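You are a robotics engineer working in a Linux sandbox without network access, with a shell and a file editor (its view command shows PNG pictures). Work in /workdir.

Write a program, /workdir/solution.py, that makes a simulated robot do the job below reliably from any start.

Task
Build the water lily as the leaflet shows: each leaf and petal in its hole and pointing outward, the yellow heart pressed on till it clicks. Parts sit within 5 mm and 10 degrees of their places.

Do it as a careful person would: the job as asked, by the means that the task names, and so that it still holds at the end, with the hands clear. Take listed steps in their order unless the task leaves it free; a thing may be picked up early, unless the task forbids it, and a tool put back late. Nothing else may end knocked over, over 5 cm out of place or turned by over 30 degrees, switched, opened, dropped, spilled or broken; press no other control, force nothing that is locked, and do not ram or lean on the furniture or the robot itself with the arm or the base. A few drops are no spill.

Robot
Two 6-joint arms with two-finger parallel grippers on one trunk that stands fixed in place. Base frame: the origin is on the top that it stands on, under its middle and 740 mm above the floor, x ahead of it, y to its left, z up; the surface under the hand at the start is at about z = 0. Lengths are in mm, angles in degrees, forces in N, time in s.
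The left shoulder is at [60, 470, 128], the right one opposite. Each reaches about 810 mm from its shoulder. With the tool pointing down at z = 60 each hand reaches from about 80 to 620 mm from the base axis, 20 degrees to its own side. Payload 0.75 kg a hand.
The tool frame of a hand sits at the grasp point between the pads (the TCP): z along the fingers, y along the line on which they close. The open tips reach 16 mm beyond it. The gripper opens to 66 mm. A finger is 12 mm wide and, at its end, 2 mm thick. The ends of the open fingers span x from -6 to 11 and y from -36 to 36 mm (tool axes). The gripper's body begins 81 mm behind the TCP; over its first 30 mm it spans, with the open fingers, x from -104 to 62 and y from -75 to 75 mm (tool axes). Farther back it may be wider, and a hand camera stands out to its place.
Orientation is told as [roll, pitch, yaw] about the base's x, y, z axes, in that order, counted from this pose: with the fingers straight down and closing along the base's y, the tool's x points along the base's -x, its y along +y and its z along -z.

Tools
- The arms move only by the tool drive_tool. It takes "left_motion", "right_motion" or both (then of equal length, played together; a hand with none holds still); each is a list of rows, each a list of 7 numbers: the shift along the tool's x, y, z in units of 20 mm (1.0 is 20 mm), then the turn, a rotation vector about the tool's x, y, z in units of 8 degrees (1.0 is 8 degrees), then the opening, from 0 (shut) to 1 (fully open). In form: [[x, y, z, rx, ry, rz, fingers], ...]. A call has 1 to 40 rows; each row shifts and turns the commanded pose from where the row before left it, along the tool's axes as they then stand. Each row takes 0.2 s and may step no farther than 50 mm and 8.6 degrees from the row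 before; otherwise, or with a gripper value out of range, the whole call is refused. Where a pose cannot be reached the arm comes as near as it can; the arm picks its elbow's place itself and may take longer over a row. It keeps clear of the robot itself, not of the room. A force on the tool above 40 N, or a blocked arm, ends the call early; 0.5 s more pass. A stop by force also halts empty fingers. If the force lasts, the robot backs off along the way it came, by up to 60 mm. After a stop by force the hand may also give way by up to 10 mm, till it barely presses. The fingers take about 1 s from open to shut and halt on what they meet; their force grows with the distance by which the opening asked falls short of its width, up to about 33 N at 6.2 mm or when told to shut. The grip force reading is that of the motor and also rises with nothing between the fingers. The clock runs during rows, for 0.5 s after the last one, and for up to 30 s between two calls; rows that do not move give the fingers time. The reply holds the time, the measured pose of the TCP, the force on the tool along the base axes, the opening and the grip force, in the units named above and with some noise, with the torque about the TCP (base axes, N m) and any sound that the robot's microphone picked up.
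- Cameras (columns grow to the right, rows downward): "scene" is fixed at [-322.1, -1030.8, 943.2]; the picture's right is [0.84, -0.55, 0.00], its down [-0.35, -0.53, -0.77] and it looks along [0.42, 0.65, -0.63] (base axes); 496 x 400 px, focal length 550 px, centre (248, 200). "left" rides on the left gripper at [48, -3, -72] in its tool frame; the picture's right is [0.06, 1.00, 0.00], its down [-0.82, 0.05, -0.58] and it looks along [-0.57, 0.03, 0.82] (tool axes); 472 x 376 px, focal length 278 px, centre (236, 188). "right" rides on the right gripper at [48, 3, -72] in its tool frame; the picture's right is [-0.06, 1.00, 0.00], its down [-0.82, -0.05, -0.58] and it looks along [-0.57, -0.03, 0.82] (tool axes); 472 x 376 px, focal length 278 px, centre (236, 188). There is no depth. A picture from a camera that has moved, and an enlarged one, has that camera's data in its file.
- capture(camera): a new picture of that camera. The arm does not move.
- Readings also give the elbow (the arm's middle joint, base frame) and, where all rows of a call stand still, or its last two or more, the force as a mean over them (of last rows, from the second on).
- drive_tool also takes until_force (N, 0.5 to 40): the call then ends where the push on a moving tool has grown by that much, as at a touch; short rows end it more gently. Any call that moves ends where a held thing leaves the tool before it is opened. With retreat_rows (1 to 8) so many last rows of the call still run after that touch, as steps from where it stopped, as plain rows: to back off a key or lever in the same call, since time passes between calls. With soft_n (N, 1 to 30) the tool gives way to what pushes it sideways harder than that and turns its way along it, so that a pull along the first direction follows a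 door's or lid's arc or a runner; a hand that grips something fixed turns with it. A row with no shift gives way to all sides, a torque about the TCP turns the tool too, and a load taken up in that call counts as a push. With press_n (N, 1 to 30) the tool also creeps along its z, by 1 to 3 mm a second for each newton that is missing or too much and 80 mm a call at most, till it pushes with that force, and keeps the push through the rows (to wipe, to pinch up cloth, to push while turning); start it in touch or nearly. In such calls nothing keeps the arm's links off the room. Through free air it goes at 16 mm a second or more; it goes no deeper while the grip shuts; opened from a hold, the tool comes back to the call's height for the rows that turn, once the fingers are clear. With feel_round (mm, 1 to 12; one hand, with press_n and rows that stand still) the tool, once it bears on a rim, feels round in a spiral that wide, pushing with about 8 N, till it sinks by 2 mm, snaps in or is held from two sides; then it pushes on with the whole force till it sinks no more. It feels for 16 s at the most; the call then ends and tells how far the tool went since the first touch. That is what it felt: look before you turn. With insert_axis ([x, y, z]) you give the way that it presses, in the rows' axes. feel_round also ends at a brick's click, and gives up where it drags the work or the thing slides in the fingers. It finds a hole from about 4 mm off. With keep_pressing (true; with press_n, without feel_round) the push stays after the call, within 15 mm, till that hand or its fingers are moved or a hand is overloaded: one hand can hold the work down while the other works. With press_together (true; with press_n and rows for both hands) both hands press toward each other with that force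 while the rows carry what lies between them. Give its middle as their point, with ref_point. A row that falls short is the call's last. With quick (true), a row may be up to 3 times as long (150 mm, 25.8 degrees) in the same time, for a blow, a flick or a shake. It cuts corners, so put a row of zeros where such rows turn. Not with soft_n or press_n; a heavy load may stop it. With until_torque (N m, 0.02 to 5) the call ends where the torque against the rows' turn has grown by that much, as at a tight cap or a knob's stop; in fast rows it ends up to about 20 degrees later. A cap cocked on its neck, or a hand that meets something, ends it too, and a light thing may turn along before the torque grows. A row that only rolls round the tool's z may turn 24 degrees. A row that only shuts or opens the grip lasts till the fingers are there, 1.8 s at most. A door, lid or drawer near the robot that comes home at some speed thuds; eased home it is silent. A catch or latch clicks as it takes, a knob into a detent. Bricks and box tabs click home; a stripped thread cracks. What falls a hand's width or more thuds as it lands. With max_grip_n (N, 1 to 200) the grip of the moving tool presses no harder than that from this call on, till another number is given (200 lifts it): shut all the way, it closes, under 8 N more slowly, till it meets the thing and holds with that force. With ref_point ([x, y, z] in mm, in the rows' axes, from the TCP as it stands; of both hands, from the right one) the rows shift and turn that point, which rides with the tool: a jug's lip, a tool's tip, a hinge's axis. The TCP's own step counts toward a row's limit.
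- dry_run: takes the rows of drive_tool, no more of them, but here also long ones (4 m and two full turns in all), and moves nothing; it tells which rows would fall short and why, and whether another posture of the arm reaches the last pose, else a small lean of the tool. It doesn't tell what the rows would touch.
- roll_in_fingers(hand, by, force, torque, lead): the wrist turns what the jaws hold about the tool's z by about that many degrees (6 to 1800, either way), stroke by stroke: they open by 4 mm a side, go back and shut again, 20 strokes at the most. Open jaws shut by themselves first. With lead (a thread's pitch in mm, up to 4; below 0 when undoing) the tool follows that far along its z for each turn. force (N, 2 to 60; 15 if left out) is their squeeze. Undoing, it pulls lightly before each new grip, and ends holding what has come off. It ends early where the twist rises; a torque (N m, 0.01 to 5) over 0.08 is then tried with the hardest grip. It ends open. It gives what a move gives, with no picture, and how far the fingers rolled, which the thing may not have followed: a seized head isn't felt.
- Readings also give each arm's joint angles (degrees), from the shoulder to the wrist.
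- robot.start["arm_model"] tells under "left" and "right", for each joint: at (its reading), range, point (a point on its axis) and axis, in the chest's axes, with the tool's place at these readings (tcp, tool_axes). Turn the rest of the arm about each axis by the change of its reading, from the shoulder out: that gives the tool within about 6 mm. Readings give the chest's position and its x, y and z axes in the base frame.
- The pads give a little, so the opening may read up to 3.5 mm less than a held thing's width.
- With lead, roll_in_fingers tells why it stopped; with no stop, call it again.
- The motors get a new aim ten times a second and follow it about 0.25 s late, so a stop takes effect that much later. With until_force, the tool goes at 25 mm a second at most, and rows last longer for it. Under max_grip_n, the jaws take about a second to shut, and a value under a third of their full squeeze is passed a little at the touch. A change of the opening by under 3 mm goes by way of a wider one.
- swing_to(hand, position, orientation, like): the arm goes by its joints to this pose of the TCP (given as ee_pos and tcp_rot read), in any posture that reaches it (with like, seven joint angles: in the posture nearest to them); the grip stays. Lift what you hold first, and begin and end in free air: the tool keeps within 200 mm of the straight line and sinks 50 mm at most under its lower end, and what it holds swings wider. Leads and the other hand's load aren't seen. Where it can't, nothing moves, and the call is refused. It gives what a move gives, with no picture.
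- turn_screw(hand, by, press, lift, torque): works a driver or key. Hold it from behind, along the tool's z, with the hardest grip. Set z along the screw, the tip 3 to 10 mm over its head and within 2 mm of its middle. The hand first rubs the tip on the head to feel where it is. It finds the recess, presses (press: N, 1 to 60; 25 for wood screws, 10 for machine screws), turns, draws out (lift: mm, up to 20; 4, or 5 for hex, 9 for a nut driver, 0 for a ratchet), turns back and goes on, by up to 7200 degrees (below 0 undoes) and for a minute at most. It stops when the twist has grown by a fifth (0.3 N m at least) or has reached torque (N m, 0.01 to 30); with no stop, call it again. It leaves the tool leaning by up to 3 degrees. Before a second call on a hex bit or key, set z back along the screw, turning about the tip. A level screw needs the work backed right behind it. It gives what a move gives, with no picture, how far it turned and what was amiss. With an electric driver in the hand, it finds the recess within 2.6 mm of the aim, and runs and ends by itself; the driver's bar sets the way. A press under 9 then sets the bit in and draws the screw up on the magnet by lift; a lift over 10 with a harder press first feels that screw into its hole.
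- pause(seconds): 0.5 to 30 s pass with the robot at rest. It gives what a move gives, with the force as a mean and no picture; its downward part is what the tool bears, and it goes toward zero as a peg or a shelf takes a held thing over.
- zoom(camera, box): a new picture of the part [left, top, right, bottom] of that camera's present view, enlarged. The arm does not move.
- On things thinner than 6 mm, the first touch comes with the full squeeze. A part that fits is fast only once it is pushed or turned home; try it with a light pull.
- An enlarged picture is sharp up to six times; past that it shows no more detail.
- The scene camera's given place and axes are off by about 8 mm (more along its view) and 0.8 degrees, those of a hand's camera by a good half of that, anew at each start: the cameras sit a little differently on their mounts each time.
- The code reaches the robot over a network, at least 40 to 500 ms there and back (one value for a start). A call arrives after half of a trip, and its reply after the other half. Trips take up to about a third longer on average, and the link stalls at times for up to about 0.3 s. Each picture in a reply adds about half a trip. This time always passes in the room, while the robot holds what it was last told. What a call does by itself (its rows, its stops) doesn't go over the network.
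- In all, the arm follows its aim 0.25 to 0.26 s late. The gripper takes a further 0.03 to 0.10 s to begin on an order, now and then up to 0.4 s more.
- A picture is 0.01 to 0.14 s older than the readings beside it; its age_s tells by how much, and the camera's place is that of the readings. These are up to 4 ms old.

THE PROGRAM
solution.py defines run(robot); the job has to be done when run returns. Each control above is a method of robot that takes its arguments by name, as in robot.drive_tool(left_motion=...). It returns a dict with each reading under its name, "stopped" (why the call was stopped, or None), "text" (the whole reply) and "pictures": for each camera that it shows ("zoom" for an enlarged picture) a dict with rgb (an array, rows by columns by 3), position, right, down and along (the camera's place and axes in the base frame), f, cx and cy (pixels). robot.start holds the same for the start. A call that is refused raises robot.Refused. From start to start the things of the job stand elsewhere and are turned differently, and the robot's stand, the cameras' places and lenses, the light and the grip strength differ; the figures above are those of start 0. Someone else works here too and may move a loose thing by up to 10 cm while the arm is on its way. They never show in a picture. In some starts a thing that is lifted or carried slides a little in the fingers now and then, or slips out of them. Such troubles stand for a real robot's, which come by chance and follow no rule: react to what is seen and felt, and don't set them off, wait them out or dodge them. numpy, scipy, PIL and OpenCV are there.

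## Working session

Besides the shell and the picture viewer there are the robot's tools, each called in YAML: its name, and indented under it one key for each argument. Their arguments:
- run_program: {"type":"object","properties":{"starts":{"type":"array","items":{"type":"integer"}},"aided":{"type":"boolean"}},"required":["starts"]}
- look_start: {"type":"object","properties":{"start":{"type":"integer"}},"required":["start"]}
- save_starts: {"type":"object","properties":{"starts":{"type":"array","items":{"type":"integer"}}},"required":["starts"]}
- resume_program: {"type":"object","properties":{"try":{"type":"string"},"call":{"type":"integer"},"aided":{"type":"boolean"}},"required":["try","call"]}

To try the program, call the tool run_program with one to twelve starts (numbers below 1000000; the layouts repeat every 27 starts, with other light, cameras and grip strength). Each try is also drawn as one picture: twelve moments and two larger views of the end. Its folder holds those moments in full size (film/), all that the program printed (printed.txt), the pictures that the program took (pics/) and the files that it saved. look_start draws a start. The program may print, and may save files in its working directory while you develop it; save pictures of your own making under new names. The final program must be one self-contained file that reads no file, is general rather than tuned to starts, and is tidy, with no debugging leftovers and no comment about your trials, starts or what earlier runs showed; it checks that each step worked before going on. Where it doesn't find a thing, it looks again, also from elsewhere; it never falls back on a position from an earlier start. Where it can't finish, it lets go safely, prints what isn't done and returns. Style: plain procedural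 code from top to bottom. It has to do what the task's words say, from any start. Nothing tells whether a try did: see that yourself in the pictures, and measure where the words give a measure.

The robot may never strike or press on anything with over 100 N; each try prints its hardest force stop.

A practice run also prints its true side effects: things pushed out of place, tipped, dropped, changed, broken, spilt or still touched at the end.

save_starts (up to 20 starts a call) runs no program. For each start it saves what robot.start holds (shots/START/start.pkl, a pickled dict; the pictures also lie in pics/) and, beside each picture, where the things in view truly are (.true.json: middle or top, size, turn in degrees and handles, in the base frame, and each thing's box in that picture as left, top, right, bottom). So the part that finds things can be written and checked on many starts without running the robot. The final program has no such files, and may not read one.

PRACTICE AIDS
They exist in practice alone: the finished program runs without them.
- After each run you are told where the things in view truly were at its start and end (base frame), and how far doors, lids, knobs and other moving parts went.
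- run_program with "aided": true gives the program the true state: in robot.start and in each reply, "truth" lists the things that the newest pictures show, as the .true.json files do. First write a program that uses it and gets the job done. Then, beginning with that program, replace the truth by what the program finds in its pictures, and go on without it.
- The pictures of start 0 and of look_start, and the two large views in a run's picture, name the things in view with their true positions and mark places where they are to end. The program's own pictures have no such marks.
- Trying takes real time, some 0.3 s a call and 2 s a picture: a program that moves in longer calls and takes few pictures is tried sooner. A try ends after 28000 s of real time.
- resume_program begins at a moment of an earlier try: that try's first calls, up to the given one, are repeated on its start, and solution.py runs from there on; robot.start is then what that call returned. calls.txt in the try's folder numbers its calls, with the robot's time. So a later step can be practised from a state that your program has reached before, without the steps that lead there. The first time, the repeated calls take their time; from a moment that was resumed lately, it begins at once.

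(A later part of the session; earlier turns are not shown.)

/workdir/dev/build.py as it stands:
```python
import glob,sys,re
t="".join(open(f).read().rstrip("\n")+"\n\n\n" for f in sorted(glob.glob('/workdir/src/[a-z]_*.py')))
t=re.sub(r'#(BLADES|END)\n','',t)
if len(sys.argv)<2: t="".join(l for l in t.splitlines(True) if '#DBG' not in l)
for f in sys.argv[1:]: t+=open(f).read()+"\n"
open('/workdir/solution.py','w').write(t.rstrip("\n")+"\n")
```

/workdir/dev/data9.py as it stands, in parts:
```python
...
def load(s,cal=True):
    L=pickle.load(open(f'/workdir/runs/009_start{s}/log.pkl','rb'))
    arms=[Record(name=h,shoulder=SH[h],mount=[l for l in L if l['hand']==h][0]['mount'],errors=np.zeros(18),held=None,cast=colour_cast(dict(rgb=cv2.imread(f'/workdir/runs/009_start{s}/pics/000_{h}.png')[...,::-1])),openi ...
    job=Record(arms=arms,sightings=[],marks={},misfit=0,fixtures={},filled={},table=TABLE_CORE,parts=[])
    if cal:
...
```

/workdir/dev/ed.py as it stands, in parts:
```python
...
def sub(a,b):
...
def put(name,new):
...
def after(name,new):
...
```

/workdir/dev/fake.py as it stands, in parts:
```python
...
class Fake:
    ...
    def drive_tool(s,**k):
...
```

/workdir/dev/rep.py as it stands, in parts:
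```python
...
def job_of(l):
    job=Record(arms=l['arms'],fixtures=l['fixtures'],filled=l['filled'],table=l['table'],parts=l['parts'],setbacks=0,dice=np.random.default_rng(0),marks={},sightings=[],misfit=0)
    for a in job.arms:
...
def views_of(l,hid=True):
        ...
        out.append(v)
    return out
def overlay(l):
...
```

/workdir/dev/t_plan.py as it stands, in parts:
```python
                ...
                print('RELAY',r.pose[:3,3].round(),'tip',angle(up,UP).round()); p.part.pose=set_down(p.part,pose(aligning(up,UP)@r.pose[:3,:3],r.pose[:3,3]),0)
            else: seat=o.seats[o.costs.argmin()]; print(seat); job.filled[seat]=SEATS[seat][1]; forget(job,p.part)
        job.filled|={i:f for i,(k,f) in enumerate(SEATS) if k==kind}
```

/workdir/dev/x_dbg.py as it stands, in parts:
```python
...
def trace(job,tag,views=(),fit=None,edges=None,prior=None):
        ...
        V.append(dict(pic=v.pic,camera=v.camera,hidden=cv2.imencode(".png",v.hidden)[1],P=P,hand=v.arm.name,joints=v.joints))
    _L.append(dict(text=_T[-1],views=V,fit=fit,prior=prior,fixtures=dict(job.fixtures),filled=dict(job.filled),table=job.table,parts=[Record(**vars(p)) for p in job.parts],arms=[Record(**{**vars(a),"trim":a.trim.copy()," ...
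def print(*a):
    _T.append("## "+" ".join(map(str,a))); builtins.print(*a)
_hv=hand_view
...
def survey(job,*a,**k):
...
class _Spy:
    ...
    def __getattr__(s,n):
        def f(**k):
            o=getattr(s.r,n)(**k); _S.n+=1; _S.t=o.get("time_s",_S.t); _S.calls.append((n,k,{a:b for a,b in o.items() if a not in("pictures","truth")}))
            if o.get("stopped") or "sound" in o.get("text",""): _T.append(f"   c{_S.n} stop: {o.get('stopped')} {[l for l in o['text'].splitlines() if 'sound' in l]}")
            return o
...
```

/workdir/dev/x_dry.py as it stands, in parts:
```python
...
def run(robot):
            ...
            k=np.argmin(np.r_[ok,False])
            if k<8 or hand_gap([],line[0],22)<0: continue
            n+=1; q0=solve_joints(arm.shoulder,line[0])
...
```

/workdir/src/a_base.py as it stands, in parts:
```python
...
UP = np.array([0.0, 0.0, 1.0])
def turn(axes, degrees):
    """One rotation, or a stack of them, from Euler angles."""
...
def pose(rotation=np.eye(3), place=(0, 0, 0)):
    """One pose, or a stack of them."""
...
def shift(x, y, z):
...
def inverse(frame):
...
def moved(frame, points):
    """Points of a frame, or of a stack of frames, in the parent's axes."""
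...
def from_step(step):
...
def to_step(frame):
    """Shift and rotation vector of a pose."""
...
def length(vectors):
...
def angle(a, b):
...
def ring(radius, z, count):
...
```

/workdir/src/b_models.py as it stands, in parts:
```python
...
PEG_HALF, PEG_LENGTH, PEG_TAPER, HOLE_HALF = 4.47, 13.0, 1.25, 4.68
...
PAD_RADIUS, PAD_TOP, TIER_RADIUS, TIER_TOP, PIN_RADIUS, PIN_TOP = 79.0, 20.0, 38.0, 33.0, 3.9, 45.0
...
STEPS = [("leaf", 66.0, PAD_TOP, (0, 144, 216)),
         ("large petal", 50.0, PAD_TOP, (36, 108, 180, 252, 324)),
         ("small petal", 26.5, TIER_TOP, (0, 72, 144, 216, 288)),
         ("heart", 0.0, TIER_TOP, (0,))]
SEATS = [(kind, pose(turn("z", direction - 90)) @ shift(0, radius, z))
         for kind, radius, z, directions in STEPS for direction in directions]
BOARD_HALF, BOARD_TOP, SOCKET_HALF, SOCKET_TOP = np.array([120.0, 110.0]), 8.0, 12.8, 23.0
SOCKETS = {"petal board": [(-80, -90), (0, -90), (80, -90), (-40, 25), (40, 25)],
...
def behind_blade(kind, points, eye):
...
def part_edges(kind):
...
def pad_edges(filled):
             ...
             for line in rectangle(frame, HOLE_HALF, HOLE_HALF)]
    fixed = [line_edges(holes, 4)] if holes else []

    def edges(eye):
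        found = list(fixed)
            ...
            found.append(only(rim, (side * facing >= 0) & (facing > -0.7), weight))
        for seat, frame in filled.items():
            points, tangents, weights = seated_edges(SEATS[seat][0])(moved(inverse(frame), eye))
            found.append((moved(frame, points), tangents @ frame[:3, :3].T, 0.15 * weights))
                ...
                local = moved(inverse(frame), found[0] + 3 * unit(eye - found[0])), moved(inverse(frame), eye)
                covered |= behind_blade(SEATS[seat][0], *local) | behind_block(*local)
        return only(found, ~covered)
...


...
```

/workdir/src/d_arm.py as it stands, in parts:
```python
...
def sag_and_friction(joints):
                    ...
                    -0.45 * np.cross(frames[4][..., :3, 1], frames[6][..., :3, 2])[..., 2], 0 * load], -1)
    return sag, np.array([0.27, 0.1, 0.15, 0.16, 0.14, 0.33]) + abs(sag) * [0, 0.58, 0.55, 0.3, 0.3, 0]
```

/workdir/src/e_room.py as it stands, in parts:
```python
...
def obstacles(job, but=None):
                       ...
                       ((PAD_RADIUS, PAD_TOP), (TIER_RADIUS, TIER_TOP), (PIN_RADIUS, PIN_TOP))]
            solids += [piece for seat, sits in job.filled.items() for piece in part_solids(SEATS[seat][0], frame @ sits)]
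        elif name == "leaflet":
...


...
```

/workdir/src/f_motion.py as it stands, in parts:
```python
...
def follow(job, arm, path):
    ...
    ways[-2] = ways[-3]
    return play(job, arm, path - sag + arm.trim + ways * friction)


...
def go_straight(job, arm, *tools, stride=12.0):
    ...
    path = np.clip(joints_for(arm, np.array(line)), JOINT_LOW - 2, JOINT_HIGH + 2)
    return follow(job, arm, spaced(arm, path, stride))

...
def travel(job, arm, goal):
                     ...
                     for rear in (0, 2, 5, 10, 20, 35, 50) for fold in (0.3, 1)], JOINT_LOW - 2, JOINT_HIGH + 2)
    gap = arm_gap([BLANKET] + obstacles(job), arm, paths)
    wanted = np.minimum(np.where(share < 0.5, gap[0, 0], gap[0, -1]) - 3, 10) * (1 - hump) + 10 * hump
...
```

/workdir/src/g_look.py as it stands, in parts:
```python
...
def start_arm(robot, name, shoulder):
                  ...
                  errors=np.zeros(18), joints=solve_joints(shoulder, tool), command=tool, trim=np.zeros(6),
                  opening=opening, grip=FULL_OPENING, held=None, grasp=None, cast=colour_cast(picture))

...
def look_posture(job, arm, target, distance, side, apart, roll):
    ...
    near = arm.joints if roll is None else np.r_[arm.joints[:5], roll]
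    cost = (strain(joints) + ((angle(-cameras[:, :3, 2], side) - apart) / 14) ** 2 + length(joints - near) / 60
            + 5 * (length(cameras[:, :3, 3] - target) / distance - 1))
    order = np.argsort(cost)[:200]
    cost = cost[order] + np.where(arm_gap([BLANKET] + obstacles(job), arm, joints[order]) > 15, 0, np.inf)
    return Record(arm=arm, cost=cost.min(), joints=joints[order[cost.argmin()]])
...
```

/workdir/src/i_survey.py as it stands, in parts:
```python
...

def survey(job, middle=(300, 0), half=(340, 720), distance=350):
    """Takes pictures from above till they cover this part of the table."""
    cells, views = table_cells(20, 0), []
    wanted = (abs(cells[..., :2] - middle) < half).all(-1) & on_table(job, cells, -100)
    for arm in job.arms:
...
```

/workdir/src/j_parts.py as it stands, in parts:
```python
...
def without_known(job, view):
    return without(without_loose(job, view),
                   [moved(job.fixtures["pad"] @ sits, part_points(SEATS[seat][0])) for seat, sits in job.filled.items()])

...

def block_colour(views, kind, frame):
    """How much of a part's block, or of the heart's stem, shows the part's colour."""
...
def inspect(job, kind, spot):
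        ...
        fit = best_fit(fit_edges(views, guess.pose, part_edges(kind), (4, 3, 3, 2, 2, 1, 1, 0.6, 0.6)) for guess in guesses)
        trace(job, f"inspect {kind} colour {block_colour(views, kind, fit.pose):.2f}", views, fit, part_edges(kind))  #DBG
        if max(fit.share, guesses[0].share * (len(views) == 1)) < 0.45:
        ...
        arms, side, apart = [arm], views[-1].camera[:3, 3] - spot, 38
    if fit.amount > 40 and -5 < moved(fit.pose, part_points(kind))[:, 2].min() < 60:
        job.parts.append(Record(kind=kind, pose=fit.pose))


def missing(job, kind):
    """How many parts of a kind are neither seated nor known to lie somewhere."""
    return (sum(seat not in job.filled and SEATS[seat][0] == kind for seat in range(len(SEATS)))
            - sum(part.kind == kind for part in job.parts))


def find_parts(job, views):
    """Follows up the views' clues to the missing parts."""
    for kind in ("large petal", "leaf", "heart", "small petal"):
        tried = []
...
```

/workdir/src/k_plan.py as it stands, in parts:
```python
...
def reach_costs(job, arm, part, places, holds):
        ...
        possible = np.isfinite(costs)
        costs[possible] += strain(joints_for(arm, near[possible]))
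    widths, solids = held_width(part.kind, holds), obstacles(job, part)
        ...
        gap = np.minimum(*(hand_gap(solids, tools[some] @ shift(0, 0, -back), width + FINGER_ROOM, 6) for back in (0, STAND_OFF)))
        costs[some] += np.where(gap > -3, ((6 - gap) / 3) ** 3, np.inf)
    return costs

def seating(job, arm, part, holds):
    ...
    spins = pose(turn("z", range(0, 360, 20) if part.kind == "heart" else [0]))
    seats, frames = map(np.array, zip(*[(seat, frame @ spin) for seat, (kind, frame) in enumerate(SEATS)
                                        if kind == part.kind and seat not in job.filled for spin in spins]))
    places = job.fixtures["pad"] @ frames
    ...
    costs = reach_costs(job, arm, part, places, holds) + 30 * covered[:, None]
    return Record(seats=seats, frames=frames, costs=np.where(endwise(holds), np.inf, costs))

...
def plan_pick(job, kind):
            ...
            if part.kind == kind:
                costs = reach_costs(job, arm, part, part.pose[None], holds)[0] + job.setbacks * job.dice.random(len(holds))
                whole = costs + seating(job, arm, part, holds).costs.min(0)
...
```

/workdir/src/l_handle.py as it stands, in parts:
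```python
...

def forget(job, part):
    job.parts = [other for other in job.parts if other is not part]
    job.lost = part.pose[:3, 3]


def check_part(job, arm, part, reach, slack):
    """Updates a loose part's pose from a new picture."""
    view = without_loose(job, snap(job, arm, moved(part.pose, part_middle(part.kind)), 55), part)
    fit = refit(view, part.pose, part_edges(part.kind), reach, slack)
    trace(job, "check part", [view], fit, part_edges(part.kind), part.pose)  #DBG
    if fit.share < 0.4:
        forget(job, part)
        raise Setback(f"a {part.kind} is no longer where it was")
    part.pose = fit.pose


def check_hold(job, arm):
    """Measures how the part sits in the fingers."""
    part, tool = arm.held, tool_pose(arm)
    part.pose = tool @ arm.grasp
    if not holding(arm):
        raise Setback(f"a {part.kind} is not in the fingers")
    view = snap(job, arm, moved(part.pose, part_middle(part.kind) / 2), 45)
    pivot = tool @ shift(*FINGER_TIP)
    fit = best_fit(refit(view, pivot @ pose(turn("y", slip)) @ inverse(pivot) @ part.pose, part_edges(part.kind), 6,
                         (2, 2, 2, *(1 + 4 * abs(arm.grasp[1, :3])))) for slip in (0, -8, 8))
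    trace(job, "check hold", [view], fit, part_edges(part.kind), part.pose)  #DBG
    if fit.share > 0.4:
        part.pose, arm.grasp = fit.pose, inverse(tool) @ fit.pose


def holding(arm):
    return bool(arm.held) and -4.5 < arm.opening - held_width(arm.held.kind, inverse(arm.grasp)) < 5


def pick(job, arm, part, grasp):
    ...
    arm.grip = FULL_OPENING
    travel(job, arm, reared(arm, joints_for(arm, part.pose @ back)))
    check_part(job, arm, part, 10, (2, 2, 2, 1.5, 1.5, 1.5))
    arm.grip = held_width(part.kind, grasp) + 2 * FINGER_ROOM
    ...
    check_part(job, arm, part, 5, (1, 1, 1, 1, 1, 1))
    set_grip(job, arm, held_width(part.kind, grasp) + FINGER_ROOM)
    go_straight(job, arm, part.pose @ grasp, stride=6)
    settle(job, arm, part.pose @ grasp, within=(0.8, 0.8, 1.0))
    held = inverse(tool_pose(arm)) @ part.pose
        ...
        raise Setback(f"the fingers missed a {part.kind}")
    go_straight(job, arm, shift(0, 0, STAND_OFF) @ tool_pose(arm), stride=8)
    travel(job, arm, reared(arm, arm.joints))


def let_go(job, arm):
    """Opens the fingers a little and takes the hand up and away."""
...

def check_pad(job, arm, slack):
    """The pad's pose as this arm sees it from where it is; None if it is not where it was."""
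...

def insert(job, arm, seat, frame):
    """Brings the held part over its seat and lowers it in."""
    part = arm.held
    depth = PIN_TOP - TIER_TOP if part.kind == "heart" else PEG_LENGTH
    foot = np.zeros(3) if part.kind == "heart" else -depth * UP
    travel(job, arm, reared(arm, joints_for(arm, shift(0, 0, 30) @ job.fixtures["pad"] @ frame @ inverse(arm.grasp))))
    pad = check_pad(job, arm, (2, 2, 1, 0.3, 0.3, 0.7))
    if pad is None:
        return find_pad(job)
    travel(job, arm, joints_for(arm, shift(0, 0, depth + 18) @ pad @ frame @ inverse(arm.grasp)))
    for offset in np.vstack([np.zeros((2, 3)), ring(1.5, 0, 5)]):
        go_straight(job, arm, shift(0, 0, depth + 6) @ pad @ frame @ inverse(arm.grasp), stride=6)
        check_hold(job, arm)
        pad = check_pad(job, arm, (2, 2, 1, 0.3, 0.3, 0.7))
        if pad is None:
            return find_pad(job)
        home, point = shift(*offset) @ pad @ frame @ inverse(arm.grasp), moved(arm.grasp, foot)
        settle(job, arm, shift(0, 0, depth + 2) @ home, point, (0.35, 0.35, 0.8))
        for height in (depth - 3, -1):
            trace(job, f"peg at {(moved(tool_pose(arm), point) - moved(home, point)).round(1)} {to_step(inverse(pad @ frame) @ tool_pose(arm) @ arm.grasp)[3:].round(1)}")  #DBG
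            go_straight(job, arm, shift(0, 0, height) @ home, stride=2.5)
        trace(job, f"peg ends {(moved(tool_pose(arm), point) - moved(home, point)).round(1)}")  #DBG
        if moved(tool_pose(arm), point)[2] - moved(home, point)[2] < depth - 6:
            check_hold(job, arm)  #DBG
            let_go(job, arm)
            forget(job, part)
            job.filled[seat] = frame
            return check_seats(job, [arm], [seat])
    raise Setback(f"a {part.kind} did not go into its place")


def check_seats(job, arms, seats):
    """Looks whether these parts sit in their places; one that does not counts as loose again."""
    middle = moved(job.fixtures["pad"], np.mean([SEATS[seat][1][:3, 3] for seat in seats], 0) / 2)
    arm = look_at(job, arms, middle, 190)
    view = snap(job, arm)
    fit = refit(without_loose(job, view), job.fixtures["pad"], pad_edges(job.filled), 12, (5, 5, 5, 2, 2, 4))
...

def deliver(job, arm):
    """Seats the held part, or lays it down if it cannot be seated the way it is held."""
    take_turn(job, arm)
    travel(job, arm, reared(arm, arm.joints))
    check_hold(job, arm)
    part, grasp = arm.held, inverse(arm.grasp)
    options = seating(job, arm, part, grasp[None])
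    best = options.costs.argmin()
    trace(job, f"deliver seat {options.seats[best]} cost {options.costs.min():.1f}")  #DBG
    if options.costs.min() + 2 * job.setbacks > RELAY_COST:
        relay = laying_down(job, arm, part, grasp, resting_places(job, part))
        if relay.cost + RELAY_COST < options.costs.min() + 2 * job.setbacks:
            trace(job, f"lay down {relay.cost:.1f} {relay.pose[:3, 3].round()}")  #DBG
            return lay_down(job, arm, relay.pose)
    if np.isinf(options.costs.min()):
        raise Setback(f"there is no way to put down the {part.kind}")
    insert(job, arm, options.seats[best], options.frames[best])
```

View /workdir/tmp/m.png

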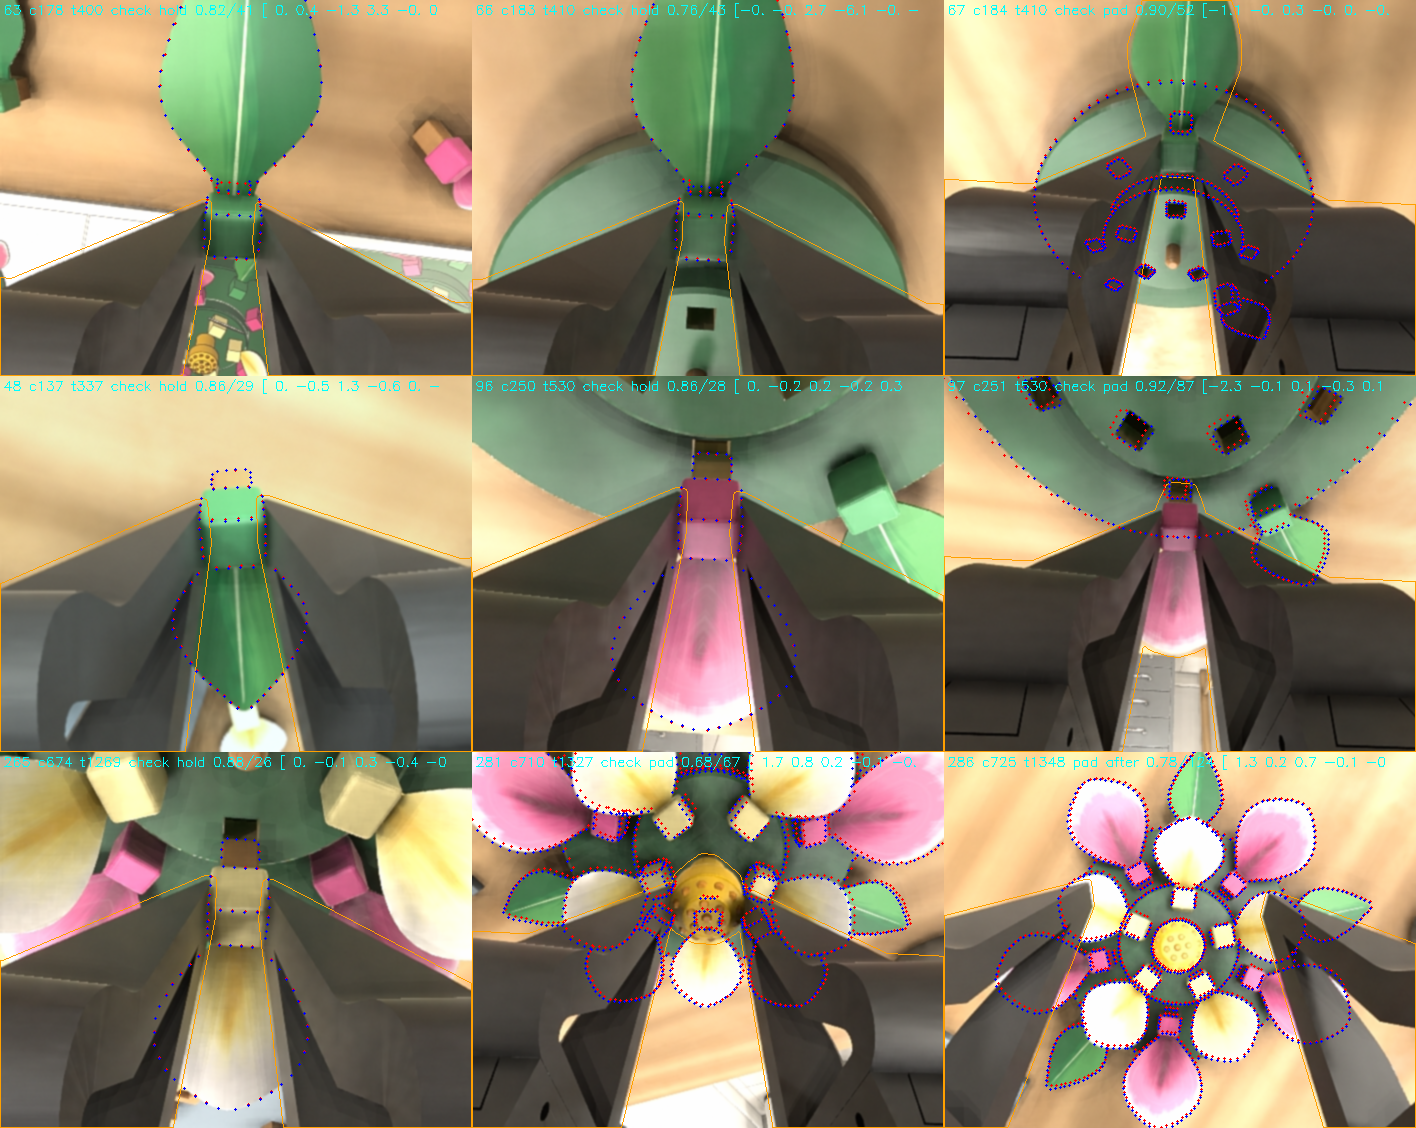

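```bash
cd /workdir/dev; grep -h "inspect" ../runs/010_start*/trace.txt | sed -E 's/.*inspect (.*) colour ([0-9.]+) ([0-9.]+)\/([0-9]+).*/\3 \4 \2 \1/' | sort -n | head -22 | paste -s -d';'
python - <<'EOF'
from ed import *
after('obstacles','''
def keep_out(job, arm):
    """The wide berth that the robot gives its mast and its arms' feet, and the other arm's parking space."""
    solids = [drum(shift(8, 0, 0), 55, 0, 90), drum(pose(turn("y", -20), (8, 0, 60)), 42, 0, 800)]
    for other in job.arms:
        foot = shift(*other.shoulder[:2], 0)
        solids += [drum(foot, radius, 0, top) for radius, top in ((115, 60), (100, 100), (70, 160))]
        if other is not arm:
            solids.append(solid(foot, 260, 85, 220, 600))
    return solids


def airspace(job, arm):
    return [BLANKET] + obstacles(job) + keep_out(job, arm)
''')
sub('gap = arm_gap([BLANKET] + obstacles(job), arm, paths)','gap = np.minimum(arm_gap(airspace(job, arm), arm, paths), 3 * (wrist_reach(paths) - 50))')
sub('arm_gap([BLANKET] + obstacles(job), arm, joints[order])','arm_gap(airspace(job, arm), arm, joints[order])')
sub('return [BLANKET] + obstacles(job) + keep_out(job, arm)','return [BLANKET] + obstacles(job, arm.held) + keep_out(job, arm)')
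put('hand_gap','''
def hand_gap(solids, tools, opening, cap=20.0, floor=True):
    middles, sizes = hand_balls(round(opening))
    return gaps(solids, moved(tools, middles), sizes, cap, floor).min(-1)
''')
put('strain','''
def wrist_reach(joints):
    """How far the wrist is ahead of the waist's axis."""
    shoulder, elbow = np.radians(joints[..., 1]), np.radians(joints[..., 2])
    return UPPER_ARM[0] * np.cos(shoulder) + UPPER_ARM[2] * np.sin(shoulder) + FOREARM * np.sin(shoulder + elbow)


def strain(arm, joints):
    """Zero for an easy posture, rising near mishaps and toward the joints' limits, endless beyond them."""
    room = np.minimum(joints - JOINT_LOW, JOINT_HIGH - joints)
    cost = np.square(np.maximum(1 - room / JOINT_EASE, 0)).sum(-1)
    cost += sum(6 * np.exp(-np.square(length(joints - mishap) / 20)) for mishap in arm.mishaps)
    return np.where((room.min(-1) > 0) & (wrist_reach(joints) > 60), cost, np.inf)
''')
sub('cost = (strain(joints) + ((angle','cost = (strain(arm, joints) + ((angle')
sub('strain(joints_for(arm, near[possible]))','strain(arm, joints_for(arm, near[possible]))')
sub('''        costs[some] += np.where(gap > -3, ((6 - gap) / 3) ** 3, np.inf)
''','''        berth = hand_gap(keep_out(job, arm), tools[some], width + 2 * FINGER_ROOM, 15, floor=False)
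        costs[some] += np.where(gap > -4, ((6 - gap) / 3) ** 3 + ((15 - berth) / 7) ** 2, np.inf)
''')
sub('np.array([0.27, 0.1, 0.15, 0.16, 0.14, 0.33])','np.array([0.27, 0.1, 0.15, 0.1, 0.08, 0.28])')
put('play','''
def play(job, arm, aims):
    """Commands these joint angles, one set a row; a row that would be too long is cut up."""
    aims = np.vstack([solve_joints(arm.shoulder, arm.command), aims])
    while True:
        tools = links(arm.shoulder, aims)[-1]
        steps = to_step(inverse(tools[:-1]) @ tools[1:])
        long = np.flatnonzero((length(steps[:, :3]) > 48) | (length(steps[:, 3:]) > 8.2))
        if not len(long):
            break
        aims = np.insert(aims, long + 1, (aims[long] + aims[long + 1]) / 2, 0)
    rows = np.c_[steps / ROW_UNITS, np.full(len(steps), np.clip(arm.grip / FULL_OPENING, 0, 1))]
    for first in range(0, len(rows), 40):
        reply = job.robot.drive_tool(**{arm.name + "_motion": rows[first:first + 40].tolist()})
        read_arms(job, reply)
        job.heard += str(reply.get("heard", ""))
        arm.command = tools[:first + 41][-1]
        if reply["stopped"] or any("out of reach" in key for key in reply):
            arm.command = links(arm.shoulder, arm.joints - sag_and_friction(arm.joints)[0] / 2)[-1]
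            raise Setback(f"the {arm.name} arm {reply['stopped'] or 'fell short'}")
''')
put('settle','''
def settle(job, arm, tool, point, within):
    """Nudges the arm till a point of the tool is where this pose puts it; the wrist does the last bit."""
    for patience in np.linspace(1, 1.8, 7):
        miss = moved(tool, point) - moved(tool_pose(arm), point)
        change = joints_for(arm, tool) - arm.joints
        if max(length(miss / within), length(to_step(inverse(tool) @ tool_pose(arm))[3:])) < patience:
            break
        lever = levers(arm, arm.joints, point) / np.array(within)[:, None]
        moving = (abs(change) > 0.4) | [False, abs(miss[2]) > 0.7 * within[2], False, True, True, False]
        change[~moving] = 0
        change[moving] += np.linalg.solve(lever[:, moving].T @ lever[:, moving] + np.eye(moving.sum()),
                                          lever[:, moving].T @ (miss / within - lever @ change))
        goal = arm.joints + change
        follow(job, arm, goal[None])
        arm.trim += 0.35 * np.clip(goal - arm.joints, -0.6, 0.6)
''')
put('set_grip','''
def set_grip(job, arm, opening):
    arm.grip = opening
    play(job, arm, np.tile(solve_joints(arm.shoulder, arm.command), (3, 1)))
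''')
sub('    return play(job, arm, path - sag','    play(job, arm, path - sag')
sub('    return follow(job, arm, spaced(arm, path, stride))','    follow(job, arm, spaced(arm, path, stride))')
put('go_straight','''
def go_straight(job, arm, tool, stride):
    """Takes the tool to a pose on a straight line."""
    start = tool_pose(arm)
    line = start @ [from_step(step) for step in np.linspace(np.zeros(6), to_step(inverse(start) @ tool), 11)]
    follow(job, arm, spaced(arm, np.clip(joints_for(arm, line), JOINT_LOW - 2, JOINT_HIGH + 2), stride))
''')
sub('held=None, grasp=None, cast=','held=None, grasp=None, fumbled=False, mishaps=[],\n                  cast=')
sub('''    if fit.amount > 40 and -5 < moved(fit.pose, part_points(kind))[:, 2].min() < 60:
        job.parts.append(Record(kind=kind, pose=fit.pose))''','''    seats = [seat for seat in open_seats(job, kind) if in_seat(seat, inverse(job.fixtures["pad"]) @ fit.pose)]
    if seats:
        job.filled.add(seats[0])
    elif fit.amount > 40 and -5 < moved(fit.pose, part_points(kind))[:, 2].min() < 60:
        job.parts.append(Record(kind=kind, pose=fit.pose))''')
put('block_colour','''
def open_seats(job, kind):
    return [seat for seat in range(len(SEATS)) if SEATS[seat][0] == kind and seat not in job.filled]


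def in_seat(seat, frame):
    """Whether a part with this pose on the pad sits in this seat."""
    kind, home = SEATS[seat]
    off = inverse(home) @ frame
    return length(off[:3, 3]) < 3 and (angle(off[:3, 2], UP) if kind == "heart" else length(to_step(off)[3:])) < 7
''')
sub(' colour {block_colour(views, kind, fit.pose):.2f}','')
put('missing','''
def missing(job, kind):
    """How many parts of a kind are neither seated nor known to lie somewhere."""
    return len(open_seats(job, kind)) - sum(part.kind == kind for part in job.parts)
''')
# filled is now a set of seats; seated parts droop a little
sub('''BOARD_HALF, BOARD_TOP,''','''# A leaf or petal droops a little in its hole.
SEATED = [frame if kind == "heart" else frame @ pose(turn("x", -1.5), (0, 0.2, 0.3)) for kind, frame in SEATS]
BOARD_HALF, BOARD_TOP,''')
sub('''        for seat, frame in filled.items():
            points, tangents, weights = seated_edges(SEATS[seat][0])(moved(inverse(frame), eye))''','''        for kind, frame in seated:
            points, tangents, weights = seated_edges(kind)(moved(inverse(frame), eye))''')
sub('''        for seat, frame in filled.items():
            if SEATS[seat][0] != "heart":''','''        for kind, frame in seated:
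            if kind != "heart":''')
sub('behind_blade(SEATS[seat][0], *local)','behind_blade(kind, *local)')
sub('''if holes else []
''','''if holes else []
    seated = [(SEATS[seat][0], SEATED[seat]) for seat in filled]
''')
sub('for seat, sits in job.filled.items() for piece in part_solids(SEATS[seat][0], frame @ sits)]','for seat in job.filled for piece in part_solids(SEATS[seat][0], frame @ SEATED[seat])]')
sub('@ sits, part_points(SEATS[seat][0])) for seat, sits in job.filled.items()])','@ SEATED[seat], part_points(SEATS[seat][0])) for seat in job.filled])')
sub('''zip(*[(seat, frame @ spin) for seat, (kind, frame) in enumerate(SEATS)
                                        if kind == part.kind and seat not in job.filled for spin in spins]))''','''zip(*[(seat, SEATS[seat][1] @ spin) for seat in open_seats(job, part.kind) for spin in spins]))''')
sub(' + job.setbacks * job.dice.random(len(holds))',' + 0.7 * parked(arm)')
put('park','''
def parked(arm):
    return abs(arm.joints - PARKED).max() < 5


def park(job, arm):
    """Folds the arm up over its own base."""
    if not parked(arm):
        travel(job, arm, PARKED)
''')
sub('''    return Record(seats=seats, frames=frames, costs=np.where(endwise(holds), np.inf, costs))''','''    peg_unseen = (holds[:, 1, 0] > 0) & (part.kind != "heart")
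    return Record(seats=seats, frames=frames, costs=np.where(endwise(holds), np.inf, costs + 0.7 * peg_unseen))''')
sub('def survey(job, middle=(300, 0), half=(340, 720), distance=350):','def survey(job, middle=(300, 0), half=(360, 900), distance=350):')
sub('on_table(job, cells, -100)','on_table(job, cells, -90 if job.table is TABLE_CORE else 0)')
put('forget','''
def forget(job, part):
    job.parts = [other for other in job.parts if other is not part]
    job.lost.append(part)
''')
put('check_part','''
def check_part(job, arm, part, reach, slack):
    """Updates a loose part's pose from a new picture."""
    view = without_loose(job, snap(job, arm, moved(part.pose, part_middle(part.kind)), 55), part)
    fit = refit(view, part.pose, part_edges(part.kind), reach, slack)
    trace(job, "check part", [view], fit, part_edges(part.kind), part.pose)  #DBG
    if fit.share < 0.42:
        forget(job, part)
        raise Setback(f"a {part.kind} is not seen where it was")
    part.pose = fit.pose
''')
put('check_hold','''
def check_hold(job, arm):
    """Measures how the part sits in the fingers, in which it may have slid. Gives the view."""
    part, tool = arm.held, tool_pose(arm)
    part.pose = tool @ arm.grasp
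    if not holding(arm):
        raise Setback(f"a {part.kind} is not in the fingers")
    view, pivot = snap(job, arm), tool @ shift(*FINGER_TIP)
    kept = refit(view, part.pose, part_edges(part.kind), 4, (0.6, 0.6, 0.6, *(0.7 + abs(arm.grasp[1, :3]))))
    slid = best_fit(refit(view, guess, part_edges(part.kind), 8, (3, 3, 3, *(1.5 + 5 * abs(arm.grasp[1, :3]))))
                    for guess in pivot @ pose(turn("y", (0, -10, 10, -22, 22))) @ inverse(pivot) @ part.pose)
    fit = slid if slid.share > kept.share + 0.06 else kept
    trace(job, "check hold" + " slid" * (fit is slid), [view], fit, part_edges(part.kind), part.pose)  #DBG
    if fit.share > 0.5:
        part.pose, arm.grasp = fit.pose, inverse(tool) @ fit.pose
    else:
        arm.fumbled = True
    return view
''')
sub('''    travel(job, arm, reared(arm, joints_for(arm, part.pose @ back)))
''','''    above, middle = reared(arm, joints_for(arm, part.pose @ back)), moved(part.pose, part_middle(part.kind))
    if angle(moved(inverse(tool_pose(arm, above) @ camera_mount(arm)), middle), UP) < 26:
        travel(job, arm, above)
    elif not look_at(job, [arm], middle, 170, roll=above[5]):
        travel(job, arm, above)
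    anchor(job, arm)
''')
sub('settle(job, arm, part.pose @ grasp, within=(0.8, 0.8, 1.0))','settle(job, arm, part.pose @ grasp, FINGER_TIP, (0.9, 0.9, 1.0))')
sub('''    if not holding(arm):
        raise Setback(f"the fingers missed''','''    arm.fumbled = False
    if not holding(arm):
        raise Setback(f"the fingers missed''')
sub('''tool_pose(arm), stride=8)
    travel(job, arm, reared(arm, arm.joints))


def let_go''','''tool_pose(arm), stride=8)


def let_go''')
sub('''    forget(job, part)
    inspect(job, part.kind, np.r_[moved(place, part_middle(part.kind))[:2], 12])''','''    forget(job, part)''')
put('check_pad','''
def check_pad(job, view, pad):
    """The pad's pose in a view from close by; None if it is not where it was."""
    view = without_loose(job, view)
    fit = refit(view, pad, pad_edges(job.filled), 6, (2, 2, 1, 0.3, 0.3, 0.7))
    trace(job, "check pad", [view], fit, pad_edges(job.filled), pad)  #DBG
    return pad if fit.amount < 8 else fit.pose if fit.share > 0.55 else None
''')
put('insert','''
def insert(job, arm, seat, frame):
    """Brings the held part over its seat and lowers it in; the heart is pressed till it clicks."""
    part, heart = arm.held, arm.held.kind == "heart"
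    depth, foot = (PIN_TOP - TIER_TOP, np.zeros(3)) if heart else (PEG_LENGTH, -PEG_LENGTH * UP)
    travel(job, arm, reared(arm, joints_for(arm, shift(0, 0, 30) @ job.fixtures["pad"] @ frame @ inverse(arm.grasp))))
    pad = check_pad(job, check_hold(job, arm), job.fixtures["pad"])
    for offset in np.vstack([np.zeros((2, 3)), ring(1.6, 0, 4)]):
        if pad is not None and not arm.fumbled:
            go_straight(job, arm, shift(0, 0, depth + 6) @ pad @ frame @ inverse(arm.grasp), stride=8)
            pad = check_pad(job, check_hold(job, arm), pad)
        if pad is None:
            return find_pad(job)
        if arm.fumbled:
            break
        home, point = shift(*offset) @ pad @ frame @ inverse(arm.grasp), moved(arm.grasp, foot)
        settle(job, arm, shift(0, 0, depth + 2.5) @ home, point, (0.45, 0.45, 1.2))
        job.heard = ""
        for aim, still_out in ((depth - 4, np.inf), (-1, depth - 3), (-7, depth - 5), (-16, 4), (-28, 4)):
            trace(job, f"peg at {(moved(tool_pose(arm), point) - moved(home, point)).round(1)}")  #DBG
            go_straight(job, arm, shift(0, 0, aim) @ home, stride=2.5)
            height = moved(tool_pose(arm), point)[2] - moved(home, point)[2]
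            if height > still_out or ("snap" in job.heard if heart else height < 3):
                break
        trace(job, f"peg ends {(moved(tool_pose(arm), point) - moved(home, point)).round(1)} aim {aim} {job.heard}")  #DBG
        if height < (3 if heart else 6):
            job.clicked |= heart and "snap" in job.heard
            if aim < -1:
                follow(job, arm, arm.joints[None])
            let_go(job, arm)
            forget(job, part)
            job.filled.add(seat)
            return check_seats(job, [seat])
    arm.fumbled = True
    raise Setback(f"a {part.kind} did not go into its place")
''')
put('check_seats','''
def check_seats(job, seats):
    """Looks whether these parts sit in their places; one that is not seen there counts as lost."""
    for _ in range(2):
        middle = moved(job.fixtures["pad"], np.mean([SEATED[seat][:3, 3] for seat in seats], 0) / 2)
        arm = look_at(job, job.arms, middle, 190 + 4 * len(seats))
        view = without_loose(job, snap(job, arm))
        pad = refit(view, job.fixtures["pad"], pad_edges(job.filled), 12, (5, 5, 5, 2, 2, 4))
        trace(job, "pad after", [view], pad, pad_edges(job.filled), job.fixtures["pad"])  #DBG
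        if pad.share > 0.6:
            note_sighting(job, "pad", view, pad)
            break
        find_pad(job)
    for seat in seats:
        kind = SEATS[seat][0]
        fit = refit(view, pad.pose @ SEATED[seat], seated_edges(kind), 3, (0.5, 0.5, 3, 1.5, 1.5, 1.5))
        trace(job, f"seated {seat}", [view], fit, seated_edges(kind), pad.pose @ SEATED[seat])  #DBG
        if fit.share < 0.5 or not in_seat(seat, inverse(pad.pose) @ fit.pose):
            job.filled.remove(seat)
            forget(job, Record(kind=kind, pose=fit.pose))
''')
put('deliver','''
def deliver(job, arm):
    """Seats the held part, or lays it down if it cannot well be seated the way it is held."""
    take_turn(job, arm)
    travel(job, arm, reared(arm, arm.joints))
    check_hold(job, arm)
    part, grasp = arm.held, inverse(arm.grasp)
    options = seating(job, arm, part, grasp[None])
    best, cost = options.costs.argmin(), np.inf if arm.fumbled else options.costs.min()
    trace(job, f"deliver seat {options.seats[best]} cost {cost:.1f}")  #DBG
    if cost > RELAY_COST:
        relay = laying_down(job, arm, part, grasp, resting_places(job, part))
        if relay.cost + RELAY_COST < cost:
            trace(job, f"lay down {relay.cost:.1f} {relay.pose[:3, 3].round()}")  #DBG
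            return lay_down(job, arm, relay.pose)
    if np.isinf(cost):
        raise Setback(f"there is no way to put down the {part.kind}")
    insert(job, arm, options.seats[best], options.frames[best])
''')
after('find_parts','''
def find_lost(job, part):
    """Looks for a part where it was last, then round about, and for a leaf also on the green pad."""
    spot = np.r_[moved(part.pose, part_middle(part.kind))[:2], 15]
    if missing(job, part.kind) > 0:
        inspect(job, part.kind, spot)
    if missing(job, part.kind) > 0:
        find_parts(job, survey(job, spot[:2], (150, 150), 320), [part.kind])
    for other in moved(job.fixtures["pad"], ring(42, TIER_TOP, 6)):
        if missing(job, part.kind) > 0 and length(other - spot) < 160:
            inspect(job, part.kind, other)
''')
sub('def find_parts(job, views):','def find_parts(job, views, kinds=("large petal", "leaf", "heart", "small petal")):')
sub('''    for kind in ("large petal", "leaf", "heart", "small petal"):''','    for kind in kinds:')
sub(', and for a leaf also on the green pad.',', then on the pad if that is near.')
EOF
cat > ../src/z_run.py <<'EOF'
# ---------------------------------------------------------------- the job

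def next_move(job):
    """Does the next thing that the lily needs. Tells whether it was found finished."""
    kind = next((kind for kind, *_ in STEPS if open_seats(job, kind)), None)
    if "leaflet" not in job.fixtures:
        find_parts(job, map_table(job))
    elif kind is None:
        check_seats(job, range(len(SEATS)))
        return len(job.filled) == len(SEATS)
    elif any(arm.held for arm in job.arms):
        deliver(job, next(arm for arm in job.arms if arm.held))
    elif job.lost:
        find_lost(job, job.lost.pop())
    elif not any(part.kind == kind for part in job.parts):
        find_pad(job)
        find_parts(job, survey(job, distance=350 - 30 * (job.setbacks % 4)))
        if open_seats(job, kind) and not any(part.kind == kind for part in job.parts):
            raise Setback(f"no {kind} is to be seen")
    else:
        plan = plan_pick(job, kind)
        trace(job, f"PICK {kind} {plan.arm.name} {plan.part.pose[:3, 3].round()} tilt {angle(plan.part.pose[:3, 2], UP):.0f} cost {plan.cost:.1f} lean {angle(plan.grasp[:3, 2], -UP):.0f} camera side {plan.grasp[1, 0]:.1f}")  #DBG
        pick(job, plan.arm, plan.part, plan.grasp)
    return False


def recover(job):
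    """Gets the hands back into free air after a setback."""
    for arm in job.arms:
        part = arm.held
        if not holding(arm):
            if part:
                forget(job, part)
            let_go(job, arm)
        elif arm_gap([BLANKET], arm, arm.joints) < 0:
            go_straight(job, arm, shift(0, 0, STAND_OFF) @ tool_pose(arm), stride=8)
            travel(job, arm, reared(arm, arm.joints))
        anchor(job, arm)


def run(robot):
    job = Record(robot=robot, arms=[start_arm(robot, "left", (60, 470, 128)), start_arm(robot, "right", (60, -470, 128))],
                 table=TABLE_CORE, fixtures={}, marks={}, sightings=[], misfit=0.0, parts=[], lost=[], filled=set(),
                 setbacks=0, heard="", clicked=False)
    upset = True
    for _ in range(200):
        count = len(job.filled)
        try:
            if upset:
                recover(job)
            upset = False
            if job.setbacks > 7 or next_move(job):
                break
        except (Setback, robot.Refused) as setback:
            print(f"Setback: {setback}.")
            upset, job.setbacks = True, job.setbacks + 1
            for arm in job.arms:
                arm.mishaps.append(arm.joints)
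        if len(job.filled) > count:
            job.setbacks = 0
            for arm in job.arms:
                arm.mishaps = []
    for arm in job.arms:
        park(job, arm)
    print("Not done:", [SEATS[seat][0] for seat in range(len(SEATS)) if seat not in job.filled], job.clicked)
EOF
python - <<'EOF'
t=open('x_dbg.py').read()
t=t.replace('filled=dict(job.filled)','filled=set(job.filled)').replace('"trim":a.trim.copy(),','"trim":a.trim.copy(),"mishaps":list(a.mishaps),')
i=t.index('            if o.get("stopped")'); j=t.index('            return o')
t=t[:i]+'''            ex=[str(b)[:90] for a,b in o.items() if a=="heard" or "out of reach" in a]
            if ex: _T.append(f"   c{_S.n} note: {ex}")
'''+t[j:]
t=t.replace('''builtins.print(*a)''','''(builtins.print(*a) if not str(a[0]).startswith("Setback") else 0)''')
open('x_dbg.py','w').write(t)
t=open('data9.py').read().replace('filled={}','filled=set(),lost=[]').replace('held=None,','held=None,mishaps=[],'); open('data9.py','w').write(t)
t=open('t_plan.py').read().replace('job.filled[seat]=SEATS[seat][1]','job.filled.add(seat)').replace('{i:f for i','{i for i'); open('t_plan.py','w').write(t)
t=open('rep.py').read().replace('dice=np.random.default_rng(0)','lost=[]'); open('rep.py','w').write(t)
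EOF
python t_plan.py 111 | head -4; python build.py x_dbg.py; timeout 20 python fake.py 1 2>&1 | tail -2
```

```text
0.03 72 0.00 small petal;0.05 29 0.00 small petal;0.05 58 0.00 small petal;0.11 66 0.00 small petal;0.12 69 0.00 small petal;0.13 50 0.00 small petal;0.15 67 0.00 small petal;0.17 38 0.00 small petal;0.18 50 0.00 small petal;0.20 45 0.00 small petal;0.21 26 0.00 small petal;0.23 72 0.00 large petal;0.24 50 0.00 large petal;0.25 76 0.00 small petal;0.27 49 0.00 large petal;0.27 68 0.78 small petal;0.28 51 0.00 large petal;0.29 48 0.93 small petal;0.29 58 0.00 large petal;0.30 51 0.00 small petal;0.32 93 0.00 small petal;0.33 31 0.00 small petal
111
  lea r [ 294. -157.] tilt20 cost1.0 pick0.7 seat0.3 lean4 cam-1 0.0s 2
  lar l [459. 344.] tilt39 cost1.4 pick0.8 seat0.5 lean12 cam-1 0.1s 4
  lar l [440. 491.] tilt46 cost1.8 pick0.9 seat0.9 lean17 cam-1 0.1s 7
```

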